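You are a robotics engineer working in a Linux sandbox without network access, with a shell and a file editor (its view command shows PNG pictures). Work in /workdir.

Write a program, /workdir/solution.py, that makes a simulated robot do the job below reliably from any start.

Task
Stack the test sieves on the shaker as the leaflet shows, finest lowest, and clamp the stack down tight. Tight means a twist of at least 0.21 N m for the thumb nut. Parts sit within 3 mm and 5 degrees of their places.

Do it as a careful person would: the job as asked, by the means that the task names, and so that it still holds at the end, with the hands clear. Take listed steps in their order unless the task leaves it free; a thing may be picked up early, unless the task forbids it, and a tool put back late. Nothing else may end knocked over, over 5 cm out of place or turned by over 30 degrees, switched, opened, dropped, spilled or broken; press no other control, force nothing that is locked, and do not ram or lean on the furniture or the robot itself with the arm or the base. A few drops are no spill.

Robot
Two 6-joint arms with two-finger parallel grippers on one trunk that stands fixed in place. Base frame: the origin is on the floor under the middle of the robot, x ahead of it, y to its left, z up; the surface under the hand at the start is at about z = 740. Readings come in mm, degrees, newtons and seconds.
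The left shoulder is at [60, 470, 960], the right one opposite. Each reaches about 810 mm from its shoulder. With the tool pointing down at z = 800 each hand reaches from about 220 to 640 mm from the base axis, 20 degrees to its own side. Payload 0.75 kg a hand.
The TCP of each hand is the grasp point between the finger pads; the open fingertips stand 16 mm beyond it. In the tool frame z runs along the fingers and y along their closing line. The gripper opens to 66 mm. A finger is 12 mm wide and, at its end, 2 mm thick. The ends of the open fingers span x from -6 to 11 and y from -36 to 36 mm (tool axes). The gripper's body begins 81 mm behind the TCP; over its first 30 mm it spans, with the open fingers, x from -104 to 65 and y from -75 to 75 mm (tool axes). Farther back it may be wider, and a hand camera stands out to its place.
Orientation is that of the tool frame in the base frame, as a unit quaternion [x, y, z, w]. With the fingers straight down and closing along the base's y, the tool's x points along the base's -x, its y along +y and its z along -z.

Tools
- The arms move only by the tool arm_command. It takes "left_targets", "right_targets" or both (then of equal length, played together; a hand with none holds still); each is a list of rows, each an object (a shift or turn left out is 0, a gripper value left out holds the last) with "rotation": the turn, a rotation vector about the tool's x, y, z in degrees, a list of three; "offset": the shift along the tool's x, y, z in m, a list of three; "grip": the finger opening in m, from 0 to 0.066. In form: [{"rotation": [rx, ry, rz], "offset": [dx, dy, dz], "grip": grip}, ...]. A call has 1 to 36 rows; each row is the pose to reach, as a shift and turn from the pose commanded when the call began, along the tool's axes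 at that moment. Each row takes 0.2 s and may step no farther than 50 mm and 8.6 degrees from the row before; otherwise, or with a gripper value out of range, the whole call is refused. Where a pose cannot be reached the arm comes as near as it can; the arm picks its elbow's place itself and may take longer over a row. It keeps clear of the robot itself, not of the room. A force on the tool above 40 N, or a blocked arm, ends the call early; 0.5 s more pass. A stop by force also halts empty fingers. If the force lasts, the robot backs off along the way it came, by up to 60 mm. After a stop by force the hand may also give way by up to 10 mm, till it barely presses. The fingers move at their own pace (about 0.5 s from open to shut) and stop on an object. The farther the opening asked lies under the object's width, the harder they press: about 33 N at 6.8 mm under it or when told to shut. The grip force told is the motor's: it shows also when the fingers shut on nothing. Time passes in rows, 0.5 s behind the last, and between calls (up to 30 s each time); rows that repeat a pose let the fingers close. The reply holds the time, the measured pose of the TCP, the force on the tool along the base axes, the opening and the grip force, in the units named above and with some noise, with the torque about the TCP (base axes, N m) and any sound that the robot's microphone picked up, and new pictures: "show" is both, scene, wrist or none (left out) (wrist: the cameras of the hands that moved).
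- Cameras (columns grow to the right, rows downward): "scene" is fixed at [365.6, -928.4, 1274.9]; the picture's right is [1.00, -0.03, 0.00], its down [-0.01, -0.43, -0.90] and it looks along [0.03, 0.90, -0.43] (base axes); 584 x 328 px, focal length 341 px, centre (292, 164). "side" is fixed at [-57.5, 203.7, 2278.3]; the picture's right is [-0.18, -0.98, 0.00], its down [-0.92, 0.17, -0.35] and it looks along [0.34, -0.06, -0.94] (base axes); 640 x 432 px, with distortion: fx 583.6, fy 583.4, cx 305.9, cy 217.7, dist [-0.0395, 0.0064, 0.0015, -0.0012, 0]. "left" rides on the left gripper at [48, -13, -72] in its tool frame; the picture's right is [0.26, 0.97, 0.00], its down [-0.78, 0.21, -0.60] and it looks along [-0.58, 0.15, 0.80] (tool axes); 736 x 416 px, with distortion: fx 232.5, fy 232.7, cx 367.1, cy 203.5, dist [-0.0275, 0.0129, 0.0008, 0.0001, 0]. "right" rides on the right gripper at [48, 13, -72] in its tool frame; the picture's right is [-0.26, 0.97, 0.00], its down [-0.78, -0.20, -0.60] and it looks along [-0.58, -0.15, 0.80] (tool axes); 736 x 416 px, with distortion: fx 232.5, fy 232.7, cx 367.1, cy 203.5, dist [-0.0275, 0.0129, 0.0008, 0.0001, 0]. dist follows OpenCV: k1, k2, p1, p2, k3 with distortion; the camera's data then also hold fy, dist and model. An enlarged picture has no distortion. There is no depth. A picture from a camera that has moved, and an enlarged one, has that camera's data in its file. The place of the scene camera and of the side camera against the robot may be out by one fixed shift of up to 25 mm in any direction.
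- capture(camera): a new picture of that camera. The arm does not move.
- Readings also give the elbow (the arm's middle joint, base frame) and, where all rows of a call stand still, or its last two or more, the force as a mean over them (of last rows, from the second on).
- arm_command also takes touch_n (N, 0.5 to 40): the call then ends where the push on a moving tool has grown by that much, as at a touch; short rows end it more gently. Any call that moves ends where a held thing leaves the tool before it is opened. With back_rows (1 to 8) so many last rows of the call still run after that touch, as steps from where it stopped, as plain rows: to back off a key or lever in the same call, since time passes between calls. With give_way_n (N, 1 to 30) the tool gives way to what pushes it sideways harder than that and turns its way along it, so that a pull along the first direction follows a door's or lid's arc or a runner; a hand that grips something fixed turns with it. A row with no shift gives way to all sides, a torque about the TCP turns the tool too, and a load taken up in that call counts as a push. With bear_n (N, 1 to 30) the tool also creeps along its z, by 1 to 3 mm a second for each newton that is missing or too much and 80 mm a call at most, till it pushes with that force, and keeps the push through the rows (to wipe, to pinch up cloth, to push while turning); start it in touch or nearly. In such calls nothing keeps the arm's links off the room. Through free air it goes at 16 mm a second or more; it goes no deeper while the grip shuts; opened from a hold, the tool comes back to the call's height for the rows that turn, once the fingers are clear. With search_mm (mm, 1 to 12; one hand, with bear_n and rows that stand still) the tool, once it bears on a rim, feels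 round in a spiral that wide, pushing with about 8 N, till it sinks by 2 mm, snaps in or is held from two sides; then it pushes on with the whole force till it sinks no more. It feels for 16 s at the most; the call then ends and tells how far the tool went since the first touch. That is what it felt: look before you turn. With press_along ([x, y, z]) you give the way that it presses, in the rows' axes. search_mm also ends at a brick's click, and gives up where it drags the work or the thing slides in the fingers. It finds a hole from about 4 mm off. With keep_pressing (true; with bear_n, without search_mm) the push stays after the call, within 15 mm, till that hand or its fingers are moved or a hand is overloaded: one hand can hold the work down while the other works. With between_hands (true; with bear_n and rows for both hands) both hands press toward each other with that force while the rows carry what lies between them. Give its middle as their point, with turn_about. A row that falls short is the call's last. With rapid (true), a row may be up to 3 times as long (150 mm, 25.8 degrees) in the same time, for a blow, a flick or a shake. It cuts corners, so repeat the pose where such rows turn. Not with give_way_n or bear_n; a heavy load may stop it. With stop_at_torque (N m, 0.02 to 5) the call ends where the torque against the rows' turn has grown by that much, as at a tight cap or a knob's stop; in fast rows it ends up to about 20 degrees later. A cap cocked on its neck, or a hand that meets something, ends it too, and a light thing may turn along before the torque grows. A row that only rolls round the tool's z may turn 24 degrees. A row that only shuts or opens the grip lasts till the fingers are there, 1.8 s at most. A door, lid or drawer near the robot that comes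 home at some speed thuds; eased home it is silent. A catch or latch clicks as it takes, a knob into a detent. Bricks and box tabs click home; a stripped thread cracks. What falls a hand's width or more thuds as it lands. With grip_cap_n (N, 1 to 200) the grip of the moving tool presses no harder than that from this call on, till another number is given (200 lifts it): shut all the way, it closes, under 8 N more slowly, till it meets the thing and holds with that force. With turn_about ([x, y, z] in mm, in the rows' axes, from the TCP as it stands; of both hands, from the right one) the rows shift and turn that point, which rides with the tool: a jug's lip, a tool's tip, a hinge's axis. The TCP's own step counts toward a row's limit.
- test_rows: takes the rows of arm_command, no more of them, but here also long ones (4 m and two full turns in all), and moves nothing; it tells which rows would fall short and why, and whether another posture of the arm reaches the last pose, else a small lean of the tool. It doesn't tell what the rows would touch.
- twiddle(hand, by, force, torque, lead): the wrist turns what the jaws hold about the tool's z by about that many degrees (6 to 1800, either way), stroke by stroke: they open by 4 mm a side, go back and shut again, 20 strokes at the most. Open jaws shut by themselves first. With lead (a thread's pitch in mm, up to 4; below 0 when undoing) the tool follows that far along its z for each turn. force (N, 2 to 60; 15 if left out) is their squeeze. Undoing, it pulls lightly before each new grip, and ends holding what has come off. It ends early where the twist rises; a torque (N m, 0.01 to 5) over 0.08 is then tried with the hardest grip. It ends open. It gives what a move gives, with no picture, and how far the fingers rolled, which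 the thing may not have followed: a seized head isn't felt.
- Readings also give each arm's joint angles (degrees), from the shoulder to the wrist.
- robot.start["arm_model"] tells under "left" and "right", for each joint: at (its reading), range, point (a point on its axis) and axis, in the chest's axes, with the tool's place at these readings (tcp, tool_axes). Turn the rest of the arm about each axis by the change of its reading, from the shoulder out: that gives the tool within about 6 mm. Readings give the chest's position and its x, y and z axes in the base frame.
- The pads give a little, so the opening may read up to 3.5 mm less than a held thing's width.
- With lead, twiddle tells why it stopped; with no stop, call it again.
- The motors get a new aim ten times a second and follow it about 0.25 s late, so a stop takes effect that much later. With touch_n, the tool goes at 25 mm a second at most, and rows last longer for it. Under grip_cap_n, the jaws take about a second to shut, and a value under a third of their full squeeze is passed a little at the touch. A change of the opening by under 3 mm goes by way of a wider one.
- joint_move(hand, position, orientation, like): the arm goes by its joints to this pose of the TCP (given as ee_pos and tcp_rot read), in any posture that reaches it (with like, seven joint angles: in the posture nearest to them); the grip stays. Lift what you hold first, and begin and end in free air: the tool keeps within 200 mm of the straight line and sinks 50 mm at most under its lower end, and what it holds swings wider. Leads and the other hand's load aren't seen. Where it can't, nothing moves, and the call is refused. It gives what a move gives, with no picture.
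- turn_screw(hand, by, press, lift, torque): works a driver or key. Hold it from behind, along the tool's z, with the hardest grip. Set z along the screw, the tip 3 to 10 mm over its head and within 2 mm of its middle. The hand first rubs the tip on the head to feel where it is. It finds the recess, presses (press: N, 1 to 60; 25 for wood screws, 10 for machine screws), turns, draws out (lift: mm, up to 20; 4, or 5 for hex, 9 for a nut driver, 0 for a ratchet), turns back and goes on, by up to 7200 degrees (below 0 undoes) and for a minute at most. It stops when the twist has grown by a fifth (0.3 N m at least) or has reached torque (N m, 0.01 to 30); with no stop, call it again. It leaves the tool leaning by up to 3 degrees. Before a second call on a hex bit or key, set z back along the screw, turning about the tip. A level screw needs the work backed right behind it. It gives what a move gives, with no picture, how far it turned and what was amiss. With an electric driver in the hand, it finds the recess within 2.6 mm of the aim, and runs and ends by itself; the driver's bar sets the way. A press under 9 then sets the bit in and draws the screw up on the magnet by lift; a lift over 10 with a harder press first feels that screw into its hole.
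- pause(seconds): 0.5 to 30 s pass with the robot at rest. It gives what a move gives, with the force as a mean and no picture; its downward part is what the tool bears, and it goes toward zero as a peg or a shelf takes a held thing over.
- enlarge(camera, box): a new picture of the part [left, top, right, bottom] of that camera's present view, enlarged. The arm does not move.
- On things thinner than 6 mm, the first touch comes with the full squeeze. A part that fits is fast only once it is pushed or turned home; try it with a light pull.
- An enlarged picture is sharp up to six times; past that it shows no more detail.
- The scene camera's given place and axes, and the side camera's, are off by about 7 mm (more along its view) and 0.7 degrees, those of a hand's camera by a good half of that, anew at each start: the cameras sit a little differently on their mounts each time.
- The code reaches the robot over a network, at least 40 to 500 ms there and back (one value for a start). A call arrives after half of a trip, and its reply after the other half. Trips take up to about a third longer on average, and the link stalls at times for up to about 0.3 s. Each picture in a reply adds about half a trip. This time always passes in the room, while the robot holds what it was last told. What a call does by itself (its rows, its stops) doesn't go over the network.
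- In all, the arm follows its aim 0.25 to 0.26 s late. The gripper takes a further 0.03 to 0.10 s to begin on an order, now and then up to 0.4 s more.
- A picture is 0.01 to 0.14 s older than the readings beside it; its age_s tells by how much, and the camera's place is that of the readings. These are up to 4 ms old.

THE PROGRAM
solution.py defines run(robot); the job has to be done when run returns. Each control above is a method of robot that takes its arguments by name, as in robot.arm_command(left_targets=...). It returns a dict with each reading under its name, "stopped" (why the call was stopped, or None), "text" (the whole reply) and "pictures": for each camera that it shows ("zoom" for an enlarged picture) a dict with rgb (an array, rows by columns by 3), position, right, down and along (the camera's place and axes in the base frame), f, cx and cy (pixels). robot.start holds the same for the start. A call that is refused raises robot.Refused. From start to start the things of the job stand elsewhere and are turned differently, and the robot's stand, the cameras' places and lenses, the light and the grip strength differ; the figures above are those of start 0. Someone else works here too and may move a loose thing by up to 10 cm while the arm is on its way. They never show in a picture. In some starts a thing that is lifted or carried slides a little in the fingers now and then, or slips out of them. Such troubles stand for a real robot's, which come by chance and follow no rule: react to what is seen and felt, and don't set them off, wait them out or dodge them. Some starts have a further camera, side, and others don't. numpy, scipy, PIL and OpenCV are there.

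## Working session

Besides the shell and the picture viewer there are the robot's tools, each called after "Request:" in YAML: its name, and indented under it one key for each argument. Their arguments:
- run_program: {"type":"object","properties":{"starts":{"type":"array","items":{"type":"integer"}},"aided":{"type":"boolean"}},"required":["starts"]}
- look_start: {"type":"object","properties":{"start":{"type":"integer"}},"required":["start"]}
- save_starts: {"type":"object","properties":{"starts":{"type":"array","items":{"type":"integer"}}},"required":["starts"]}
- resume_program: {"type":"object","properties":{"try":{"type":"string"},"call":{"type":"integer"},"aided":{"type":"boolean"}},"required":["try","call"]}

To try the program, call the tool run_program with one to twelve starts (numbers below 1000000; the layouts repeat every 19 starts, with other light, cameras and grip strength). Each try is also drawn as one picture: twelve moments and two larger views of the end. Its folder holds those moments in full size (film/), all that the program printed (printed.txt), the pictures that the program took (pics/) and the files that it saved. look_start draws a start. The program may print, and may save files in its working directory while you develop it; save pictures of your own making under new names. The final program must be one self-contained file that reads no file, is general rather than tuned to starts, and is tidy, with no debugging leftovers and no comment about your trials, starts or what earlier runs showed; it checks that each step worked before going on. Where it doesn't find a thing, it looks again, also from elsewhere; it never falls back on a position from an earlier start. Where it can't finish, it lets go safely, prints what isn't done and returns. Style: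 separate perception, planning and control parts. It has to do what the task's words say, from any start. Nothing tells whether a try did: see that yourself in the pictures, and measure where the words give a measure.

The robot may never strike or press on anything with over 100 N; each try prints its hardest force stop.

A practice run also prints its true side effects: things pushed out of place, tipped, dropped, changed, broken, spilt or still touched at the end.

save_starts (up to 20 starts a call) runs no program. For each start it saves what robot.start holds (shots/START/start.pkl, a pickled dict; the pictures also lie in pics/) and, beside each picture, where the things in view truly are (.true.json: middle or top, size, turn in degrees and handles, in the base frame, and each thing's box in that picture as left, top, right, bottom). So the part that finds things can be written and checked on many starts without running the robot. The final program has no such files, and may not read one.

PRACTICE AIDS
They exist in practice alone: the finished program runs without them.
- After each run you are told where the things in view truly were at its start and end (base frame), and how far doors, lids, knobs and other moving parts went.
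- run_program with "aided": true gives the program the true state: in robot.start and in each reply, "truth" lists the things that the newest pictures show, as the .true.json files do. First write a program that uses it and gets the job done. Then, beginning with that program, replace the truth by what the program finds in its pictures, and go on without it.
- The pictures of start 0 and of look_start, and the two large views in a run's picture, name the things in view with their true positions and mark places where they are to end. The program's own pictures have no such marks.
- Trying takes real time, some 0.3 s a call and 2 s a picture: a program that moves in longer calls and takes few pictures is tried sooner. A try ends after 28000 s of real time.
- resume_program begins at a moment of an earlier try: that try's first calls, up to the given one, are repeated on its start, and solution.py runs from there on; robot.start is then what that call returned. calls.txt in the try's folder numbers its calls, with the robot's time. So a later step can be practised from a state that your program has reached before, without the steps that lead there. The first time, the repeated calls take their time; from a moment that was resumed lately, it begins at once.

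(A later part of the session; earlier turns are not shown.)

```bash
cd /workdir; cat src/d_vision.py src/e_scene.py
```

```text
class View:
    """A picture from a hand's camera. Points are given in the camera's frame."""

    def __init__(self, hand, picture, opening):
        self.hand, self.rgb, self.opening = hand, np.asarray(picture["rgb"]), opening
        self.size = np.array(self.rgb.shape[1::-1])
        self.focal = np.array([picture["f"], picture.get("fy", picture["f"])])
        self.centre = np.array([picture["cx"], picture["cy"]]) - 0.5
        self.dist = picture.get("dist", np.zeros(5))
        self.tone = 16 * np.sqrt(self.rgb.astype(np.float32) + 8)
        self.fields = {}

    def project(self, points):
        flat = np.clip(points[..., :2] / np.maximum(points[..., 2:], 1e-3), -3, 3)
        x, y = flat[..., 0], flat[..., 1]
        k1, k2, p1, p2, k3 = self.dist
        r = x * x + y * y
        scale = 1 + r * (k1 + r * (k2 + r * k3))
        return self.centre + self.focal * np.stack([x * scale + 2 * p1 * x * y + p2 * (r + 2 * x * x),
                                                    y * scale + 2 * p2 * x * y + p1 * (r + 2 * y * y)], -1)

    def contains(self, points, border=4):
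        pixels = self.project(points)
        return ((pixels > border) & (pixels < self.size - 1 - border)).all(-1) & (points[..., 2] > 10)

    def field(self, blur):
        if blur not in self.fields:
            self.fields[blur] = cv2.GaussianBlur(edge_field(self.tone), (0, 0), blur)
        return self.fields[blur]

    def nearest_edges(self, pixels, normals, spread):
        """For each pixel, the offset along its normal to the likeliest edge, and that edge's weight."""
        width = int(2.5 * spread) + 1
        across = pixels[:, None] + np.arange(-width - 4, width + 5)[:, None] * normals[:, None]
        along = (normals[:, ::-1] * (1, -1))[:, None]
        profile = sum(sample(self.tone, across + k * along) for k in range(-2, 3)) / 5
        slope = norm(gaussian_filter1d(profile, 0.9, axis=1, order=1), axis=-1)[:, 3:-3]
        before, here, after = slope[:, :-2], slope[:, 1:-1], slope[:, 2:]
        peak = (here >= before) & (here > after) & (here > 1.2)
        offset = np.arange(-width, width + 1) + peak * (before - after) / (2 * np.minimum(before - 2 * here + after, -1e-6))
        weight = peak * here / (here + 4) * np.exp(-0.5 * (offset / spread) ** 2)
        best = np.arange(len(pixels)), weight.argmax(1)
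        return offset[best], weight[best]


def sample(image, pixels):
    return cv2.remap(image, pixels.astype(np.float32), None, cv2.INTER_LINEAR, borderMode=cv2.BORDER_REPLICATE)


def edge_field(tone):
    """Edge strength, from 0 to 1, as a vector at twice the angle of the edge's normal."""
    smooth = cv2.GaussianBlur(tone, (0, 0), 0.8)
    gx, gy = cv2.Sobel(smooth, -1, 1, 0) / 8, cv2.Sobel(smooth, -1, 0, 1) / 8
    field = np.dstack([(gx * gx - gy * gy).sum(2), (2 * gx * gy).sum(2)])
    slope = np.sqrt(norm(field, axis=2, keepdims=True))
    return field / (slope * (slope + 5) + 1e-6)


def doubled(normals):
    return np.c_[normals[:, 0] ** 2 - normals[:, 1] ** 2, 2 * normals[:, 0] * normals[:, 1]]


class Match:
    """A shape laid over a picture, and moved until its edges lie on the picture's."""
    DRAWS = np.random.default_rng(0).standard_normal((4000, 6))

    def __init__(self, view, shape, expected, cov, screens):
        self.view, self.shape, self.screens = view, shape, screens
        self.expected, self.cov = expected, cov + np.diag([1e-4] * 3 + [1e-8] * 3)
        self.pose, self.score, self.support, self.share = expected, -np.inf, 0.0, 0.0
        self.information, self.pull = np.zeros((6, 6)), np.zeros(6)
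        edges = self._visible(expected)
        if len(edges) < 12:
            return
        best = self._search(expected, edges, None)
        for _ in range(3):
            if best[2] > 0.97:
                break
            again = self._search(best[0], edges, 5.0)
            if again[1] < best[1] + 0.01:
                break
            best = again
        self.pose = best[0]
        edges = self._visible(self.pose)
        if len(edges) >= 12:
            self.middle = edges[:, :3].mean(0)
            self.pose, self.score, self.support, self.information, self.pull = self._refine(self.pose, edges, (1.5, 1.2, 1.2))

    def _visible(self, pose):
        edges = self.shape.edges(inv(pose)[:3, 3])
        points = carry(pose, edges[:, :3])
        shown = self.view.contains(points)
        shown[shown] = unscreened(points[shown], self.screens)
        self.share = shown.mean()
        return edges[shown]

    def _linearise(self, pose, edges):
        """Pixels, edge normals, and the pixels' motion with the pose."""
        points = carry(pose, edges[:, :3])
        pixels = self.view.project(points)
        by_shift = np.stack([self.view.project(points + 0.01 * axis) - pixels for axis in pose[:3, :3].T], -1) / 0.01
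        motion = np.concatenate([by_shift, np.cross(edges[:, None, :3], by_shift)], -1)
        if not self.shape.period:
            motion[..., 5] = 0
        normals = (by_shift @ edges[:, 3:, None])[:, ::-1, 0] * (1, -1)
        return pixels, normals / (norm(normals, axis=1, keepdims=True) + 1e-9), motion

    def _search(self, pose, edges, within):
        """Draws poses round this one, at most some pixels away, and refines those that best fit the blurred edges."""
        pixels, normals, motion = self._linearise(pose, edges[::1 + len(edges) // 110])
        metric = np.einsum("nij,nik->jk", motion, motion) / len(pixels)
        cov = inv(inv(self.cov) + metric / within ** 2 * 2) if within else self.cov
        spread = math.sqrt(np.trace(metric @ cov) / 2)
        draws = self.DRAWS[:int(min(4000, 300 + 200 * spread))]
        steps = 1.2 * draws @ np.linalg.cholesky(cov).T
        moves = np.einsum("nij,mj->mni", motion, steps)
        blur = float(np.clip(round(spread / 5), 1, 6))
        fits = (sample(self.view.field(blur), pixels + moves) * doubled(normals)).sum(2).mean(1)
        fits *= np.exp(-0.008 * (draws ** 2).sum(1))
        starts = [pose]
        for _ in range(int(min(6, 2 * spread))):
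            best = fits.argmax()
            starts.append(pose @ to_pose(steps[best]))
            fits[norm(moves - moves[best], axis=2).mean(1) < 1.5 * blur] = -np.inf
        spreads = np.linspace(1 + 1.3 * blur, 1.2, 4)
        return max((self._refine(start, edges, spreads) for start in starts), key=lambda result: result[1])

    def _refine(self, pose, edges, spreads):
        prior = inv(self.cov)
        for spread in spreads:
            pixels, normals, motion = self._linearise(pose, edges)
            rows = np.einsum("ni,nij->nj", normals, motion)
            offsets, weights = self.view.nearest_edges(pixels, normals, spread)
            away, step = to_step(inv(self.expected) @ pose), np.zeros(6)
            for _ in range(3):
                trust = weights / (1 + ((offsets - rows @ step) / max(0.6, spread / 2.5)) ** 2)
                information, pull = rows.T @ (rows * trust[:, None]), rows.T @ (trust * offsets)
                step = np.linalg.solve(information + prior, pull - prior @ away)
            pose = pose @ to_pose(step)
        self.surprise = (away + step) @ prior @ (away + step)
        score = weights.mean() - 0.002 * self.surprise
        return pose, score, (weights > 0.2).mean(), information, pull - information @ step


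def unscreened(points, screens):
    """Which points no screen hides. A screen: solids, their frame's view of the camera, and a margin."""
    free = np.ones(len(points), bool)
    for solids, camera, margin in screens:
        local = carry(camera, points)
        for solid in solids:
            free &= ~hidden_by(solid, local, camera[:3, 3], margin)
    return free


RINGS = ("pan", "purple", "blue", "green", "yellow", "orange", "red", "black")
HUES = {"purple": 268, "blue": 214, "green": 135, "yellow": 47, "orange": 24, "red": 2}
STACK = RINGS + ("cover",)
NUTS = ("first nut", "second nut")
SHAPES = {"shaker": Shaker(), "pan": Pan(), **{name: Sieve() for name in RINGS[1:]},
          "cover": Cover(), "yoke": Yoke(), **{name: Nut() for name in NUTS}}


class Scene:
    """Finds the things in pictures and keeps the belief about them up to date."""
    CORNER, CELLS, CELL = np.array([200.0, -680.0]), (330, 760), 2.0
    ON_TABLE = (40, 40, 0.1, 0.1, 0.1, 4)
    STEADY, SLID = (0.5, 0.3, 0.5, 0.7, 1.2, 0.7), (3, 0.6, 3.5, 3, 12, 4)

    def __init__(self, belief):
        self.belief, self.bodies = belief, belief.bodies

    def screens(self, view, body=None):
        camera = self.belief.camera(view.hand)
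        found = [(other.shape.solids, inv(self.belief.place(other)) @ camera, -1.0)
                 for other in self.belief.known() if other is not body]
        return found + [(Fingers(opening).solids, inv(self.belief.tool(hand)) @ camera, 1.0)
                        for hand, opening in self.belief.openings.items()]

    def match(self, view, body, within=None):
        """Fits a body in a picture; within says how many mm off its line of sight it may lie."""
        pose, motion = self.belief.sight(view.hand, body)
        cov = motion @ self.belief.cov @ motion.T
        if within:
            ray = inv(pose)[:3, 3] / norm(pose[:3, 3])
            across = np.c_[np.eye(3) - np.outer(ray, ray), np.zeros((3, 3))]
            cov = cov - cov @ across.T @ np.linalg.solve(across @ cov @ across.T + within ** 2 * np.eye(3), across @ cov)
        return Match(view, body.shape, pose, cov, [] if body.slot is None else self.screens(view, body))

    def track(self, view, body, support=0.6, share=0.25):
        match = self.match(view, body)
        found = match.support >= support and match.share >= share
        if found:
            self.belief.absorb(view.hand, body, match)
            body.quality = max(body.quality, match.score * match.share)
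        return found

    def track_load(self, view, body):
        """Tracks a held part, which lies about as before or has slid in the fingers."""
        before, fits = self.belief.cov.copy(), []
        for spread, handicap in ((self.STEADY, 0), (self.SLID, 0.02)):
            self.belief.cov = before.copy()
            self.belief.loosen(body, spread, Fingers.pinch)
            match = self.match(view, body)
            fits.append((match.score - handicap, self.belief.cov))
        self.belief.cov = max(fits, key=lambda fit: fit[0])[1]
        return self.track(view, body, 0.65)

    def track_fingers(self, view):
        fingers = Body("fingers", Fingers(view.opening), None)
        fingers.pose, fingers.holder = np.eye(4), view.hand
        return self.track(view, fingers, 0.8)

    def shown(self, view, body):
        """The share of a body's outline that a picture should show."""
        points = carry(self.belief.sight(view.hand, body)[0], body.shape.stencil[::4, :3])
        return (view.contains(points) & unscreened(points, self.screens(view, body))).mean()

    def candidates(self, view, shape, count):
        """The places on the table where the shape's outline best fits the picture, as seen from above."""
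        top = TABLE_Z + shape.height
        cells = np.stack(np.indices(self.CELLS), -1) * self.CELL + self.CORNER
        points = carry(inv(self.belief.camera(view.hand)),
                       np.dstack([cells, np.full(self.CELLS, top + shape.stencil[0, 2])]))
        valid = cv2.erode(view.contains(points).astype(np.uint8), np.ones((5, 5)))
        field = cv2.GaussianBlur(edge_field(sample(view.tone, view.project(points))) * valid[..., None], (0, 0), 1.0)
        half = int(shape.radius / self.CELL) + 2
        yaws = np.arange(0, shape.period, 4 * DEG) if shape.period else [0.0]
        best, best_yaw = np.zeros(self.CELLS), np.zeros(self.CELLS)
        for yaw in yaws:
            spots = np.rint(carry(turn_z(yaw), shape.stencil[:, :3])[:, :2] / self.CELL).astype(int) + half
            along = carry(turn_z(yaw), shape.stencil[:, 3:])
            kernel = np.zeros((2 * half + 1, 2 * half + 1, 2), np.float32)
            np.add.at(kernel, tuple(spots.T), doubled(along[:, :2] * (1, -1)) / len(spots))
            fit = sum(cv2.filter2D(field[..., i], -1, kernel[..., i], borderType=cv2.BORDER_CONSTANT) for i in (0, 1))
            best_yaw[fit > best] = yaw
            best = np.maximum(best, fit)
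        peaks = np.argwhere((best == maximum_filter(best, 15)) & (best > 0.3))
        peaks = sorted(map(tuple, peaks), key=lambda cell: -best[cell])
        poses = [upright(*cells[cell], top, best_yaw[cell]) for cell in peaks]
        return [pose for pose in poses if not self.taken(pose, shape)][:count]

    def taken(self, pose, shape):
        """Whether a known thing stands where this one would."""
        girth = shape.half_width if isinstance(shape, Yoke) else min(shape.radius, 60)
        points = pose[None, :3, 3] + np.array([[0, 0, 0], [0, 0, -8], [0, 0, -16]])
        return any(distance_to(solid, carry(inv(other.pose), points)).min() < 0.6 * girth
                   for other in self.belief.known() if other.holder is None for solid in other.shape.solids)

    def colours(self, view, match, points):
        """The colours at these points of a matched body, over the colour of the table around it."""
        eye, shape = inv(match.pose)[:3, 3], match.shape
        around = np.vstack([circle(shape.radius + gap, -shape.height, 40) for gap in (14, 24)])[:, :3]
        around = around[~hidden_by(shape.solids[0], around, eye, 3)]
        found = []
        for group in (points, around):
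            group = carry(match.pose, group)
            group = group[view.contains(group, 1) & unscreened(group, match.screens)]
            if not len(group):
                return np.zeros((1, 3))
            found.append(sample(view.rgb, view.project(group)[None])[0].astype(float))
        table = found[1][found[1].sum(1) >= np.median(found[1].sum(1))]
        return found[0] / np.maximum(np.median(table, 0), 1)

    def paint(self, view, match):
        """Hue, saturation and lightness of a matched body."""
        eye, shape = inv(match.pose)[:3, 3], match.shape
        if isinstance(shape, Sieve):
            spots = np.vstack([circle(37.25, 0, 40), facing(circle(shape.radius, -9, 60), eye),
                               seen_into(circle(shape.bore, -8, 60), eye, shape.bore - 0.5)])
        elif isinstance(shape, Yoke):
            spots = outline(65, 6, 0, 5)
        else:
            spots = circle(0.7 * shape.radius, shape.stencil[0, 2], 40)
        colours = self.colours(view, match, spots[:, :3])
        chroma = np.ptp(colours, axis=1) / (colours.max(1) + 0.05)
        vivid = np.median(colours[chroma >= np.median(chroma)], 0)
        hue, saturation, _ = cv2.cvtColor(vivid.astype(np.float32)[None, None], cv2.COLOR_RGB2HSV)[0, 0]
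        return hue, saturation, np.percentile(colours.mean(1), 30)

    def trial(self, view, name, pose):
        """Fits the named body at a candidate place, without changing the belief."""
        body = self.bodies[name]
        kept = body.pose, body.holder, self.belief.cov.copy()
        self.belief.assume(body, pose, self.ON_TABLE)
        match = self.match(view, body, 9 if isinstance(body.shape, (Sieve, Cover, Nut)) else 4)
        body.pose, body.holder, self.belief.cov = kept
        return match

    def adopt(self, view, name, pose, match):
        body = self.bodies[name]
        self.belief.assume(body, pose, self.ON_TABLE)
        self.belief.absorb(view.hand, body, match)
        body.label_known, body.quality = False, match.score * match.share

    def find_shaker(self, view):
        for pose in self.candidates(view, SHAPES["shaker"], 3):
            pose = upright(*pose[:3, 3], wrap(heading(pose), math.pi))
            match = self.trial(view, "shaker", pose)
            if match.support > 0.8 and match.share > 0.3:
                self.adopt(view, "shaker", pose, match)
                return True
        return False

    def ring_name(self, view, match):
        hue, saturation, lightness = self.paint(view, match)
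        if saturation > 0.28:
            return min(HUES, key=lambda name: abs(wrap(hue - HUES[name], 360)))
        return "black" if lightness < 0.29 else "pan"

    def clutter(self, view, match):
        """The share of a body's surroundings that is not plain table."""
        eye, shape = inv(match.pose)[:3, 3], match.shape
        around = np.vstack([circle(shape.radius + gap, -shape.height, 60) for gap in (10, 18)])[:, :3]
        points = carry(match.pose, around[~hidden_by(shape.solids[0], around, eye, 6)])
        points = points[view.contains(points) & unscreened(points, match.screens)]
        return (norm(sample(view.field(1.0), view.project(points)[None]), axis=2) > 0.3).mean() if len(points) else 1.0

    def identify(self, view, kind, pose):
        """The name, pose and match of what lies at a candidate place, if it is one of the parts."""
        poses = {name: upright(*pose[:2, 3], TABLE_Z + SHAPES[name].height, heading(pose)) for name in SHAPES}
        match = self.trial(view, kind, poses[kind])
        if match.share < 0.6 or kind != "yoke" and self.clutter(view, match) > 0.45:
            return None
        if self.taken(self.belief.camera(view.hand) @ match.pose, match.shape):
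            return None
        name = kind
        if kind == "black" and match.score > 0.3:
            name = self.ring_name(view, match)
            if name == "pan":
                rivals = {rival: self.trial(view, rival, poses[rival]) for rival in ("pan", "cover")}
                name = max(rivals, key=lambda rival: rivals[rival].score)
                match = rivals[name]
        elif kind in NUTS:
            hue, saturation, lightness = self.paint(view, match)
            if not (25 < hue < 70 and saturation > 0.15 or lightness > 1.1 and match.score > 0.7):
                return None
            name = next((nut for nut in NUTS if self.bodies[nut].pose is None), None)
        least = 0.48 if name in STACK else 0.6
        return (name, poses[name], match) if name and match.score > least else None

    def sweep(self, view):
        """Checks the parts that a picture should show on the table, and looks in it for the missing ones."""
        shaker = self.bodies["shaker"]
        if shaker.pose is None:
            if not self.find_shaker(view):
                return
        elif self.shown(view, shaker) > 0.3:
            self.track(view, shaker, 0.8, 0.2)
        eye = self.belief.camera(view.hand)[:2, 3]
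        for body in sorted(self.belief.known(), key=lambda body: norm(body.pose[:2, 3] - eye)):
            if body is not shaker and not body.placed and not body.holder and self.shown(view, body) > 0.8:
                if not self.track(view, body, 0.65):
                    body.pose = None
        for kind, names in (("black", STACK), (NUTS[0], NUTS), ("yoke", ("yoke",))):
            if any(self.bodies[name].pose is None or self.bodies[name].quality < 0.5 for name in names):
                for pose in self.candidates(view, SHAPES[kind], len(names) + 3):
                    found = not self.taken(pose, SHAPES[kind]) and self.identify(view, kind, pose)
                    if found and self.outdoes(self.bodies[found[0]], found[2]):
                        self.adopt(view, *found)

    @staticmethod
    def outdoes(body, match):
        return body.pose is None or not body.placed and not body.holder and match.score * match.share > body.quality + 0.05

    def read_label(self, view, body):
        """Turns a sieve's frame so that its x runs through the two labels."""
        pose = self.belief.sight(view.hand, body)[0]
        wall = circle(body.shape.radius, -9, 360)
        sight = inv(pose)[:3, 3] - wall[:, :3]
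        points = carry(pose, wall[:, :3])
        seen = (sight[:, :2] * wall[:, :2]).sum(1) > 0.12 * body.shape.radius * norm(sight, axis=1)
        seen &= view.contains(points) & unscreened(points, self.screens(view, body))
        if seen.sum() < 90:
            return
        rows = np.stack([carry(pose @ shift(z=z), wall[seen, :3]) for z in np.linspace(-3.5, 3.5, 8)])
        colours = np.log(sample(view.rgb, view.project(rows)) + 5.0)
        white = (colours.min(2) - (0.8 * colours.max(2) if body.name in HUES else 0)).max(0)
        angles, yaws = np.arctan2(wall[seen, 1], wall[seen, 0]), np.arange(180) * DEG
        masks = (abs(wrap(angles - yaws[:, None], math.pi)) < body.shape.label).astype(float)
        masks -= masks.mean(1, keepdims=True)
        white -= white.mean()
        fits = masks @ white / (norm(masks, axis=1) * norm(white) + 1e-9)
        if fits.max() > 0.7 and white.std() > 0.1:
            self.belief.respin(body, yaws[fits.argmax()])
            body.label_known = True
```

```bash
cd /workdir; cat src/f_plan.py src/g_control.py
```

```text
# ---------------------------------------------------------------- planning

def box_points(low, high, spacing):
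    """Points on the faces of a box."""
    axes = [np.linspace(a, b, 2 + int((b - a) / spacing)) for a, b in zip(low, high)]
    points = np.stack(np.meshgrid(*axes), -1).reshape(-1, 3)
    return points[((points == low) | (points == high)).any(1)]


def gripper_points(opening):
    """Points on the gripper, in the tool frame."""
    points = [box_points((-30, -75, -105), (30, 75, -81), 9), box_points((-104, -22, -150), (-30, 22, -108), 9),
              box_points((40, -25, -92), (66, 25, -68), 9), box_points((-38, -45, -215), (38, 45, -105), 16)]
    for rise, side in itertools.product(np.arange(0, 95, 6.0), (-1, 1)):
        y = sorted(side * (opening / 2 + np.array([0, Fingers.thickness + 0.47 * rise])))
        points.append(box_points((max(-30, Fingers.far - 0.38 * rise), y[0], Fingers.tip - rise),
                                 (min(30, Fingers.near + 0.33 * rise), y[1], Fingers.tip - rise), 9))
    return np.unique(np.vstack(points), axis=0)


class Grip:
    """A way to hold a part: which hand, how it leans, and its spin about the part's upright axis."""

    def __init__(self, hand, shape, twist, lean, spin):
        self.hand, self.shape, self.twist, self.lean, self.spin = hand, shape, twist, lean, spin
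        self.style = hand, twist, lean

    def spun(self, spin):
        return Grip(self.hand, self.shape, self.twist, self.lean, spin)

    def tool(self, pose):
        """The tool's pose on a part at pose; the spin counts from the base's x."""
        return (pose @ turn_z(self.spin - heading(pose)) @ shift(*self.shape.pinch)
                @ tool_down(self.twist, self.lean) @ inv(Fingers.pinch))


class Move:
    """One pick and place: the grip, the turn on the way, and the spot on the table if it is only a stopover."""

    def __init__(self, cost, grip, turn, spot=None):
        self.cost, self.grip, self.turn, self.spot = cost, grip, turn, spot


class Planner:
    SPINS = np.arange(24) * 15 * DEG
    WIDE = 30.0

    def __init__(self, belief):
        self.belief, self.bodies = belief, belief.bodies
        self.clouds, self.backdrop, self.busy = {}, [], None

    @contextmanager
    def minding(self, hand):
        """Plans made inside keep clear of this arm, where it is now."""
        self.busy = hand
        try:
            yield
        finally:
            self.busy = None

    def fence(self):
        """The leaflet leans back behind the parts on the left: keeps the hands out of that space."""
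        x, y = self.bodies["shaker"].pose[:2, 3]
        back = max([x + 70] + [body.pose[0, 3] + min(body.shape.radius, 40) for body in self.belief.known()
                               if body.pose[1, 3] > y + 60]) + 25 - x
        slope = 28 * DEG
        self.backdrop = [np.array([[-math.cos(slope), 0, math.sin(slope), back * math.cos(slope) + 45 * math.sin(slope)],
                                   [0, -1, 0, 40], [0, 0, 1, -225]])]

    def gap(self, points, skip=()):
        """How far these points stay from the things that stand about, up to WIDE."""
        least = self.WIDE
        for body in self.belief.known():
            if body.holder or body in skip:
                continue
            shaker = body.name == "shaker"
            local = carry(inv(body.pose), points[points[:, 2] < body.pose[2, 3] + (230 if shaker else 0) + 1.5 * self.WIDE])
            if shaker and len(local):
                least = min([least] + [max(distance_to(solid, local).min(), 8.0) for solid in self.backdrop])
            local = local[(abs(local[:, :2]) < body.shape.radius + self.WIDE).all(1)]
            if len(local):
                least = min(least, *(distance_to(solid, local).min() for solid in body.shape.solids))
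        return least

    def clearance(self, hand, q, opening, load=None, skip=(), table=False):
        """How far the hand, its forearm and its load stay from other things in this posture."""
        size = 4 * math.ceil(opening / 4)
        if size not in self.clouds:
            self.clouds[size] = gripper_points(size)
        tool, frames = self.belief.tool(hand, q), self.belief.chains[hand].frames(q)
        forearm = np.linspace(frames[2, :3, 3], frames[3, :3, 3], 24)
        side = 35 * frames[2, :3, 1]
        points = [carry(tool, self.clouds[size])] + [forearm + k * side - (0, 0, 40) for k in (-1, -0.5, 0, 0.5, 1)]
        if load:
            outline_ = load.shape.stencil[::3, :3]
            points += [carry(tool @ load.pose, outline_), carry(tool @ load.pose, outline_ * (1, 1, 0) - (0, 0, load.shape.height))]
        points = np.vstack(points)
        gaps = [self.gap(points, skip), points[:, 2].min() - TABLE_Z if table else self.WIDE]
        if self.busy == OTHER[hand]:
            gaps.append(cdist(points, self.belief.chains[self.busy].bones(self.belief.postures[self.busy])).min() - 90)
        return min(gaps)

    def cost(self, hand, tool, opening, skip=(), rises=(0, 30), least=4.0):
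        """What it costs to stand at this pose and straight above it; infinite where that cannot be done."""
        chain, total = self.belief.chains[hand], 0.0
        if norm(tool[:3, 3] - chain.hand * tool[:3, 2] - chain.shoulder) > chain.upper + chain.fore + 20:
            return math.inf
        postures = [self.belief.posture_for(hand, shift(z=rise) @ tool, 1) for rise in rises]
        if min(map(chain.room, postures)) < 3.5 * DEG:
            return math.inf
        for q in postures:
            gap = self.clearance(hand, q, opening, skip=skip)
            if gap < least:
                return math.inf
            total += (max(0, 20 - gap) / 10) ** 2 + (max(0, 22 * DEG - chain.room(q)) / (10 * DEG)) ** 2 + 0.03 * q[5] ** 2
        return total / len(rises)

    def grips(self, shape, spins):
        return [Grip(hand, shape, twist, lean * DEG, spin)
                for hand, twist, lean, spin in itertools.product(HANDS, shape.twists, shape.leans, spins)]

    def grip_cost(self, body, grip, pose, rises=(0, 30)):
        blind = 2.0 if body.name == "yoke" and grip.lean < 0 else 0.0
        return self.cost(grip.hand, grip.tool(pose), grip.shape.opening, (body,), rises) + (grip.lean / (32 * DEG)) ** 2 + blind

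    def ranked(self, body, grips, pose, rises=(0, 30)):
        costs = [(self.grip_cost(body, grip, pose, rises), grip) for grip in grips]
        return sorted((pair for pair in costs if pair[0] < math.inf), key=lambda pair: pair[0])

    def spins_on(self, body, pose):
        return heading(pose) + (np.array([0, math.pi]) if body.shape.period else self.SPINS)

    def spins_for(self, body, end_spin, end):
        """The spins at which to take a part so that it comes to lie as end does."""
        if body.shape.period or body.label_known:
            return end_spin - heading(end) + heading(body.pose) + np.array([0, math.pi])
        return self.SPINS

    def spots(self, body, effort):
        """Free places on the table round the shaker, with their crowding; effort says which come first."""
        x, y = self.bodies["shaker"].pose[:2, 3]
        radius = min(body.shape.radius, 60)
        disc = np.vstack([circle(r, TABLE_Z + 6, 16)[:, :3] for r in (radius, radius / 2, 1)])
        places = np.array(list(itertools.product(np.arange(-185, 70, 17) + x, np.arange(-340, 400, 17) + y)))
        gaps = np.array([self.gap(disc + (*place, 0), (body,)) for place in places])
        order = 2.5 * (self.WIDE - gaps) + [effort(place) for place in places]
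        order[gaps < 11] = math.inf
        while order.min() < math.inf:
            best = order.argmin()
            yield upright(*places[best], TABLE_Z + body.shape.height), ((self.WIDE - gaps[best]) / 15) ** 2
            order[norm(places - places[best], axis=1) < 40] = math.inf

    def resting_place(self, hand, body):
        """A free place on the table, near by, where the hand can put down what it holds."""
        now = self.belief.place(body)
        for spot, _ in self.spots(body, lambda place: norm(place - now[:2, 3])):
            for turn in sorted(wrap(self.SPINS[::2]), key=abs):
                pose = spot @ turn_z(heading(now) + turn)
                if self.cost(hand, pose @ inv(body.pose), body.shape.opening) < 4:
                    return pose
        raise Trouble(f"no free place to put the {body.name} down")

    def move(self, body, seat, endings):
        """The next move toward the seat, where endings are the grips that work there, with their costs."""
        best, costs = Move(math.inf, None, 0), {}
        for cost, ending in endings:
            for spin in self.spins_for(body, ending.spin, seat) if cost < best.cost else ():
                total = cost + self.kept_cost(costs, body, ending.spun(spin), body.pose)
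                if total < best.cost:
                    best = Move(total, ending.spun(spin), ending.spin - spin)
        if endings and best.cost > endings[0][0] + 5:
            best = min(best, self.stopover(body, seat, endings), key=lambda move: move.cost)
        if not best.grip:
            raise Trouble(f"no way to bring the {body.name} to its place")
        return best

    def kept_cost(self, costs, body, grip, pose):
        key = grip.style, round(grip.spin / DEG) % 360
        if key not in costs:
            costs[key] = self.grip_cost(body, grip, pose)
        return costs[key]

    def lies(self, body, grips, pose, spot):
        """The cheapest move between pose and spot for each way that the part may lie at the spot."""
        best, costs = {}, {}
        for (cost, grip), spin in itertools.product(grips, self.SPINS):
            lie = round((heading(pose) + spin - grip.spin) / DEG) % 180 if body.shape.period or body.label_known else 0
            cost += self.kept_cost(costs, body, grip.spun(spin), spot)
            if cost < (best[lie].cost if lie in best else math.inf):
                best[lie] = Move(cost, grip, spin - grip.spin, spot)
        return best

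    def stopover(self, body, seat, endings):
        """A move to a place on the table from which the part can be taken to its seat."""
        def varied(grips):
            styles = list(dict.fromkeys(grip.style for _, grip in grips))
            styles = [style for hand in HANDS for style in [style for style in styles if style[0] == hand][:5]]
            return [pair for pair in grips if pair[1].style in styles]

        best = Move(math.inf, None, 0)
        picks = varied(self.ranked(body, self.grips(body.shape, self.spins_on(body, body.pose)), body.pose))
        if not picks:
            return best
        shoulders = [self.belief.chains[grips[0][1].hand].shoulder[:2] for grips in (picks, endings)]
        spots = self.spots(body, lambda place: max(480, *(norm(place - shoulder) for shoulder in shoulders)))
        for tried, (spot, crowding) in enumerate(itertools.islice(spots, 30)):
            if best.grip and tried > 4:
                break
            onward = self.lies(body, varied(endings), seat, spot)
            for lie, move in self.lies(body, picks if onward else [], body.pose, spot).items():
                move.cost += 1.5 + crowding + (onward[lie].cost if lie in onward else math.inf)
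                best = min(best, move, key=lambda move: move.cost)
        return best

    def sweep(self, nut):
        """The best way to turn a nut on its stud: grips that follow each other clockwise."""
        best, spins = (math.inf, None), np.arange(150, -151, -10) * DEG
        for hand, lean in itertools.product(HANDS, Nut.leans):
            grips = [Grip(hand, nut.shape, 0, lean * DEG, spin) for spin in spins]
            costs = [self.cost(hand, grip.tool(nut.pose), Nut.opening, (nut,), (8, 0), 1) for grip in grips]
            runs = [(np.mean(costs[a:b]) + max(costs[a:b]) / 2 + 30 / (b - a - 1) + (lean / 32) ** 2, grips[a:b])
                    for a, b in itertools.combinations(range(len(spins) + 1), 2) if 5 < b - a < 20]
            best = min(best, *runs, key=lambda run: run[0])
        if best[1] is None:
            raise Trouble(f"no room to turn the {nut.name}")
        return best[1]

    def viewpoint(self, hand, target, opening, slant, distances, dislike):
        """A tool pose for a look at the target, and its cost.

        The line of sight slants by this angle from the fingers; dislike gives a cost for the eye's place.
        """
        toward = target - self.belief.chains[hand].shoulder
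        ahead, mount, best = math.atan2(toward[1], toward[0]), self.belief.mount(hand), (math.inf, None)
        for (far, distance), lean, swing in itertools.product(enumerate(distances), (22, 8, 36), (0, -30, 30, -60, 60)):
            tool = tool_down(ahead + swing * DEG, lean * DEG)
            ray = (tool @ turn_y(-slant))[:3, 2]
            eye = target - distance * ray
            effort = 0.8 * far + abs(lean - 22) / 25 + abs(swing) / 100 + dislike(eye)
            if effort < best[0]:
                tool[:3, 3] = eye - (tool @ mount)[:3, 3]
                effort += self.cost(hand, tool, opening, rises=(0,), least=18)
                effort += (self.WIDE - self.gap(np.linspace(target - 60 * ray, eye, 30))) / 12
                best = min(best, (effort, tool), key=lambda pair: pair[0])
        return best

    def straight(self, hand, start, end):
        """Postures along the straight line between two tool poses, without the first."""
        step = to_step(inv(start) @ end)
        count = 1 + int(max(norm(step[:3]) / 15, norm(step[3:]) / (8 * DEG)))
        return [self.belief.posture_for(hand, blend(start, end, (i + 1) / count)) for i in range(count)]

    def route(self, hand, goal, opening, load=None):
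        """Postures that take the tool to goal well clear of everything, by way of one free pose near each end."""
        chain, start = self.belief.chains[hand], self.belief.tool(hand)
        end = self.belief.posture_for(hand, goal)
        if chain.room(end) < 2 * DEG:
            raise Trouble("a pose is out of reach")
        ends = [self.clearance(hand, q, opening, load, table=True) for q in (self.belief.postures[hand], end)]

        def risk(path, floor):
            if min(map(chain.room, path)) < min(2 * DEG, chain.room(self.belief.postures[hand]) - DEG):
                return math.inf
            gaps = np.array([self.clearance(hand, q, opening, load, table=True) for q in path])
            return math.inf if gaps.min() < floor else (np.maximum(0, 24 - gaps) ** 2).sum()

        def ways_out(pose, gap):
            inward = (chain.shoulder - pose[:3, 3]) * (1, 1, 0)
            inward /= norm(inward)
            high = max(0, 1045 - pose[2, 3])
            steps = [(0, 0, 40), (0, 0, 90), (-80, 0, 25), (-110, 0, 70), 50 * inward + (0, 0, 50), 130 * inward + (0, 0, 70),
                     40 * inward + (0, 0, high), 130 * inward + (0, 0, high), (-110, 0, high)]
            found = [(0.0, [self.belief.posture_for(hand, pose)])]
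            for step in steps:
                path = found[0][1] + self.straight(hand, pose, shift(*step) @ pose)
                found.append((norm(step) + risk(path[1:], min(gap - 1.5, 8)), path))
            return [way for way in found if way[0] < math.inf]

        def span(a, b):
            return norm((a - b) * (450, 400, 300, 150, 150, 60))

        options = sorted(((out + into + span(a[-1], b[-1]), a, b) for (out, a), (into, b)
                          in itertools.product(ways_out(start, ends[0]), ways_out(goal, ends[1]))), key=lambda way: way[0])
        best, best_path = math.inf, None
        for length, a, b in options:
            if length > best:
                break
            middle = list(np.linspace(a[-1], b[-1], 2 + int(span(a[-1], b[-1]) / 15))[1:])
            length += risk(middle, min(min(ends) - 1.5, 8))
            if length < best:
                best, best_path = length, a[1:] + middle + b[-2::-1]
        if best_path is None:
            raise Trouble("no free way for the arm")
        return best_path


# ----------------------------------------------------------------- control

def read_tool(reply, hand):
    pose = shift(*reply[hand + "_ee_pos"])
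    pose[:3, :3] = Rotation.from_quat(reply[hand + "_tcp_rot"]).as_matrix()
    return pose


def read_camera(picture):
    pose = shift(*picture["position"])
    pose[:3, :3] = Rotation.from_matrix(np.c_[picture["right"], picture["down"], picture["along"]]).as_matrix()
    return pose


class Arm:
    """Drives one arm.

    plan is the posture it should be in, aim the one that the motors are told, q the one it is in. Each
    joint trails its aim by a sag under load and by its friction, on the side that it last turned to.
    """

    def __init__(self, robot, hand, belief):
        self.robot, self.hand, self.belief, self.chain = robot, hand, belief, belief.chains[hand]
        self.load = None
        self.read(robot.start)
        self.forget_aim()

    def read(self, reply):
        self.opening, self.angles = reply[self.hand + "_gripper_width"], list(reply[self.hand + "_joint angles"])
        self.belief.openings[self.hand] = self.opening
        self.wrench = np.r_[reply[self.hand + "_wrist_force"], reply[self.hand + "_ft_torque"]]
        self.stand_at(read_tool(reply, self.hand))

    def stand_at(self, pose):
        self.q = self.chain.joints(pose)
        self.belief.moved(self.hand, self.q)

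    def tool(self):
        return self.belief.tool(self.hand)

    def lag(self, q):
        on_elbow = 0.49 * math.sin(q[1] + q[2]) + 0.08 * math.sin(q[1] + q[2] + q[4])
        on_shoulder = on_elbow + 0.73 * math.sin(q[1])
        sag = np.array([0, -1.28 * on_shoulder, -1.25 * on_elbow, 0, -0.07, 0])
        friction = np.array([0.25, 0.87 * max(on_shoulder, 0.3), 1.05 * on_elbow, 0.2, 0.15, 0.33])
        return (sag + self.sides * friction) * DEG

    def forget_aim(self):
        self.plan, self.aim, self.sides, self.aim_known = self.q, self.q, np.zeros(6), False

    def reset_aim(self):
        """Rows count from an aim that is not told; a move to an absolute pose makes it known."""
        self.plan = self.q
        self.glide(self.q + self.lag(self.q))

    def glide(self, aim):
        """One short move by the joints, which ends more exactly than rows do."""
        pose = self.chain.tool(aim)
        try:
            reply = self.robot.joint_move(hand=self.hand, position=pose[:3, 3].tolist(),
                                          orientation=Rotation.from_matrix(pose[:3, :3]).as_quat().tolist(),
                                          like=self.angles)
        except self.robot.Refused:
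            return self.play([aim])
        self.aim, self.aim_known = aim, True
        self.take(reply)

    def take(self, reply):
        self.read(reply)
        if reply["stopped"]:
            self.forget_aim()
            raise Stopped(f"the {self.hand} arm stopped: {reply['stopped']}")

    def play(self, aims, grip=None, **options):
        """Takes the aim through these postures, a row each."""
        queue, rows = list(aims), []
        start = last = self.chain.tool(self.aim)
        previous = self.aim
        while queue:
            pose = self.chain.tool(queue[0])
            step, total = to_step(inv(last) @ pose), to_step(inv(start) @ pose)
            if norm(step[:3]) > 48 or norm(step[3:]) > 8.3 * DEG:
                queue.insert(0, (previous + queue[0]) / 2)
                continue
            rows.append({"offset": (total[:3] / 1000).tolist(), "rotation": (total[3:] / DEG).tolist()})
            if grip is not None:
                rows[-1]["grip"] = grip / 1000
            previous, last = queue.pop(0), pose
            if not queue or len(rows) == 36 or norm(total[3:]) > 150 * DEG:
                reply = self.robot.arm_command(**{self.hand + "_targets": rows}, **options)
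                self.aim, start, rows = previous, last, []
                self.take(reply)

    def grip(self, opening, **options):
        self.play([self.aim], opening, **options)

    def spaced(self, path, stride, swing):
        """Postures along a path from the planned one, one a row, eased in and out."""
        path = np.array([self.plan, *path])
        fine = np.vstack([path[:1]] + [np.linspace(a, b, 2 + int(abs(b - a).max() / (2 * DEG)))[1:]
                                       for a, b in zip(path, path[1:])])
        tools = [self.chain.tool(q) for q in fine]
        steps = np.array([to_step(inv(a) @ b) for a, b in zip(tools, tools[1:])])
        time = np.r_[0, np.cumsum(np.maximum(norm(steps[:, :3], axis=1) / stride, norm(steps[:, 3:], axis=1) / swing) + 1e-9)]
        count = math.ceil(time[-1] + 1) if time[-1] > 0.5 else 1
        speed = np.minimum(1, np.minimum(np.arange(count) + 1, count - np.arange(count)) / 2)
        marks = np.cumsum(speed) / speed.sum() * time[-1]
        return np.array([np.interp(marks, time, column) for column in fine.T]).T

    def follow(self, path, stride=32.0, swing=7 * DEG, grip=None, **options):
        """Follows postures, leading each joint by its lag."""
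        aims, turned = [], self.plan
        for self.plan in self.spaced(path, stride, swing):
            going = abs(self.plan - turned) > 0.06 * DEG
            self.sides = np.where(going, np.sign(self.plan - turned), self.sides)
            turned = np.where(going, self.plan, turned)
            aims.append(self.plan + self.lag(self.plan))
        self.play(aims, grip, **options)

    def lift(self, height, stride=12.0, **options):
        """Goes straight up, or down, from the planned pose."""
        pose = self.chain.tool(self.plan)
        self.follow([self.chain.joints(shift(z=z) @ pose) for z in np.linspace(0, height, 2 + int(abs(height) / 6))[1:]],
                    stride, **options)

    def sink(self, depth):
        """Goes down, with the lead of each joint kept as it is."""
        lag, self.plan = self.aim - self.plan, self.chain.joints(shift(z=-depth) @ self.chain.tool(self.plan))
        self.glide(self.plan + lag)

    def step_to(self, q):
        self.sides, self.plan = np.where(abs(q - self.plan) > 0.06 * DEG, np.sign(q - self.plan), self.sides), q
        self.glide(q + self.lag(q))

    def miss(self, goal, spot):
        """The shift of a spot that rides with the tool, and the turn, that are left to the goal; base axes."""
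        tool = self.tool()
        return np.r_[carry(goal, spot) - carry(tool, spot), to_step(goal @ inv(tool))[3:]]

    def dock(self, goal, spot, angle):
        """Corrects what is left to the goal; turns smaller than angle are let be.

        The arm backs off and comes down again with every joint turning the same way each time, so
        that friction leaves the same lag each time.
        """
        miss, centre = self.miss(goal, spot), carry(self.tool(), spot)
        miss[3:] *= norm(miss[3:]) > angle
        miss[:3] *= 1 - 0.4 * np.exp(-(miss[:3] / 1.2) ** 2)
        true = shift(*centre) @ to_pose(miss) @ shift(*-centre) @ self.belief.tool(self.hand, self.plan)
        end = self.belief.posture_for(self.hand, true)
        pose = self.chain.tool(end)
        back = self.chain.joints(shift(z=8) @ pose)
        back[:3] = np.minimum(back, end - 0.5 * DEG)[:3]
        wrist = self.chain.frames(back)[3, :3, 3] - self.chain.frames(end)[3, :3, 3]
        self.step_to(self.chain.joints(shift(*wrist) @ pose))
        self.step_to(end)

    def near(self, goal, spot, across, height, angle):
        miss = self.miss(goal, spot)
        return norm(miss[:2]) < across and abs(miss[2]) < height and norm(miss[3:]) < angle

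    def settle(self, goal, spot, across, height, angle, tries=5):
        for _ in range(tries):
            if self.near(goal, spot, across, height, angle):
                return True
            self.dock(goal, spot, 0.85 * angle)
        return self.near(goal, spot, across, height, angle)


class Eyes:
    """Takes pictures with the hands' cameras."""
    AHEAD = (160, 0, 576, 235)

    def __init__(self, robot, arms):
        self.robot, self.arms = robot, arms
        self.lenses = {hand: View(hand, robot.start["pictures"][hand], arms[hand].opening) for hand in HANDS}

    def picture(self, hand, box=None):
        arm = self.arms[hand]
        if box is None:
            picture = self.robot.capture(camera=hand)["pictures"][hand]
        else:
            picture = self.robot.enlarge(camera=hand, box=[int(round(edge)) for edge in box])["pictures"]["zoom"]
        arm.stand_at(read_camera(picture) @ inv(arm.belief.mounts[hand]))
        return View(hand, picture, arm.opening)

    def on(self, hand, *bodies):
        """An enlarged picture that takes in these bodies."""
        lens, belief = self.lenses[hand], self.arms[hand].belief
        points = np.vstack([carry(belief.sight(hand, body)[0], body.shape.stencil[:, :3] - (0, 0, depth))
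                            for body in bodies for depth in (0, body.shape.height)])
        pixels = np.clip(lens.project(points), 0, lens.size)
        low, high = pixels.min(0) - 16, pixels.max(0) + 16
        least = points[:, 2].min() / lens.focal[0]
        size = lens.size * np.clip(((high - low) / lens.size).max(), min(0.25 / least, 0.6), 1)
        corner = np.clip((low + high - size) / 2, 0, lens.size - size)
        return self.picture(hand, [*corner, *(corner + size)] if size[0] < 0.9 * lens.size[0] else None)
```

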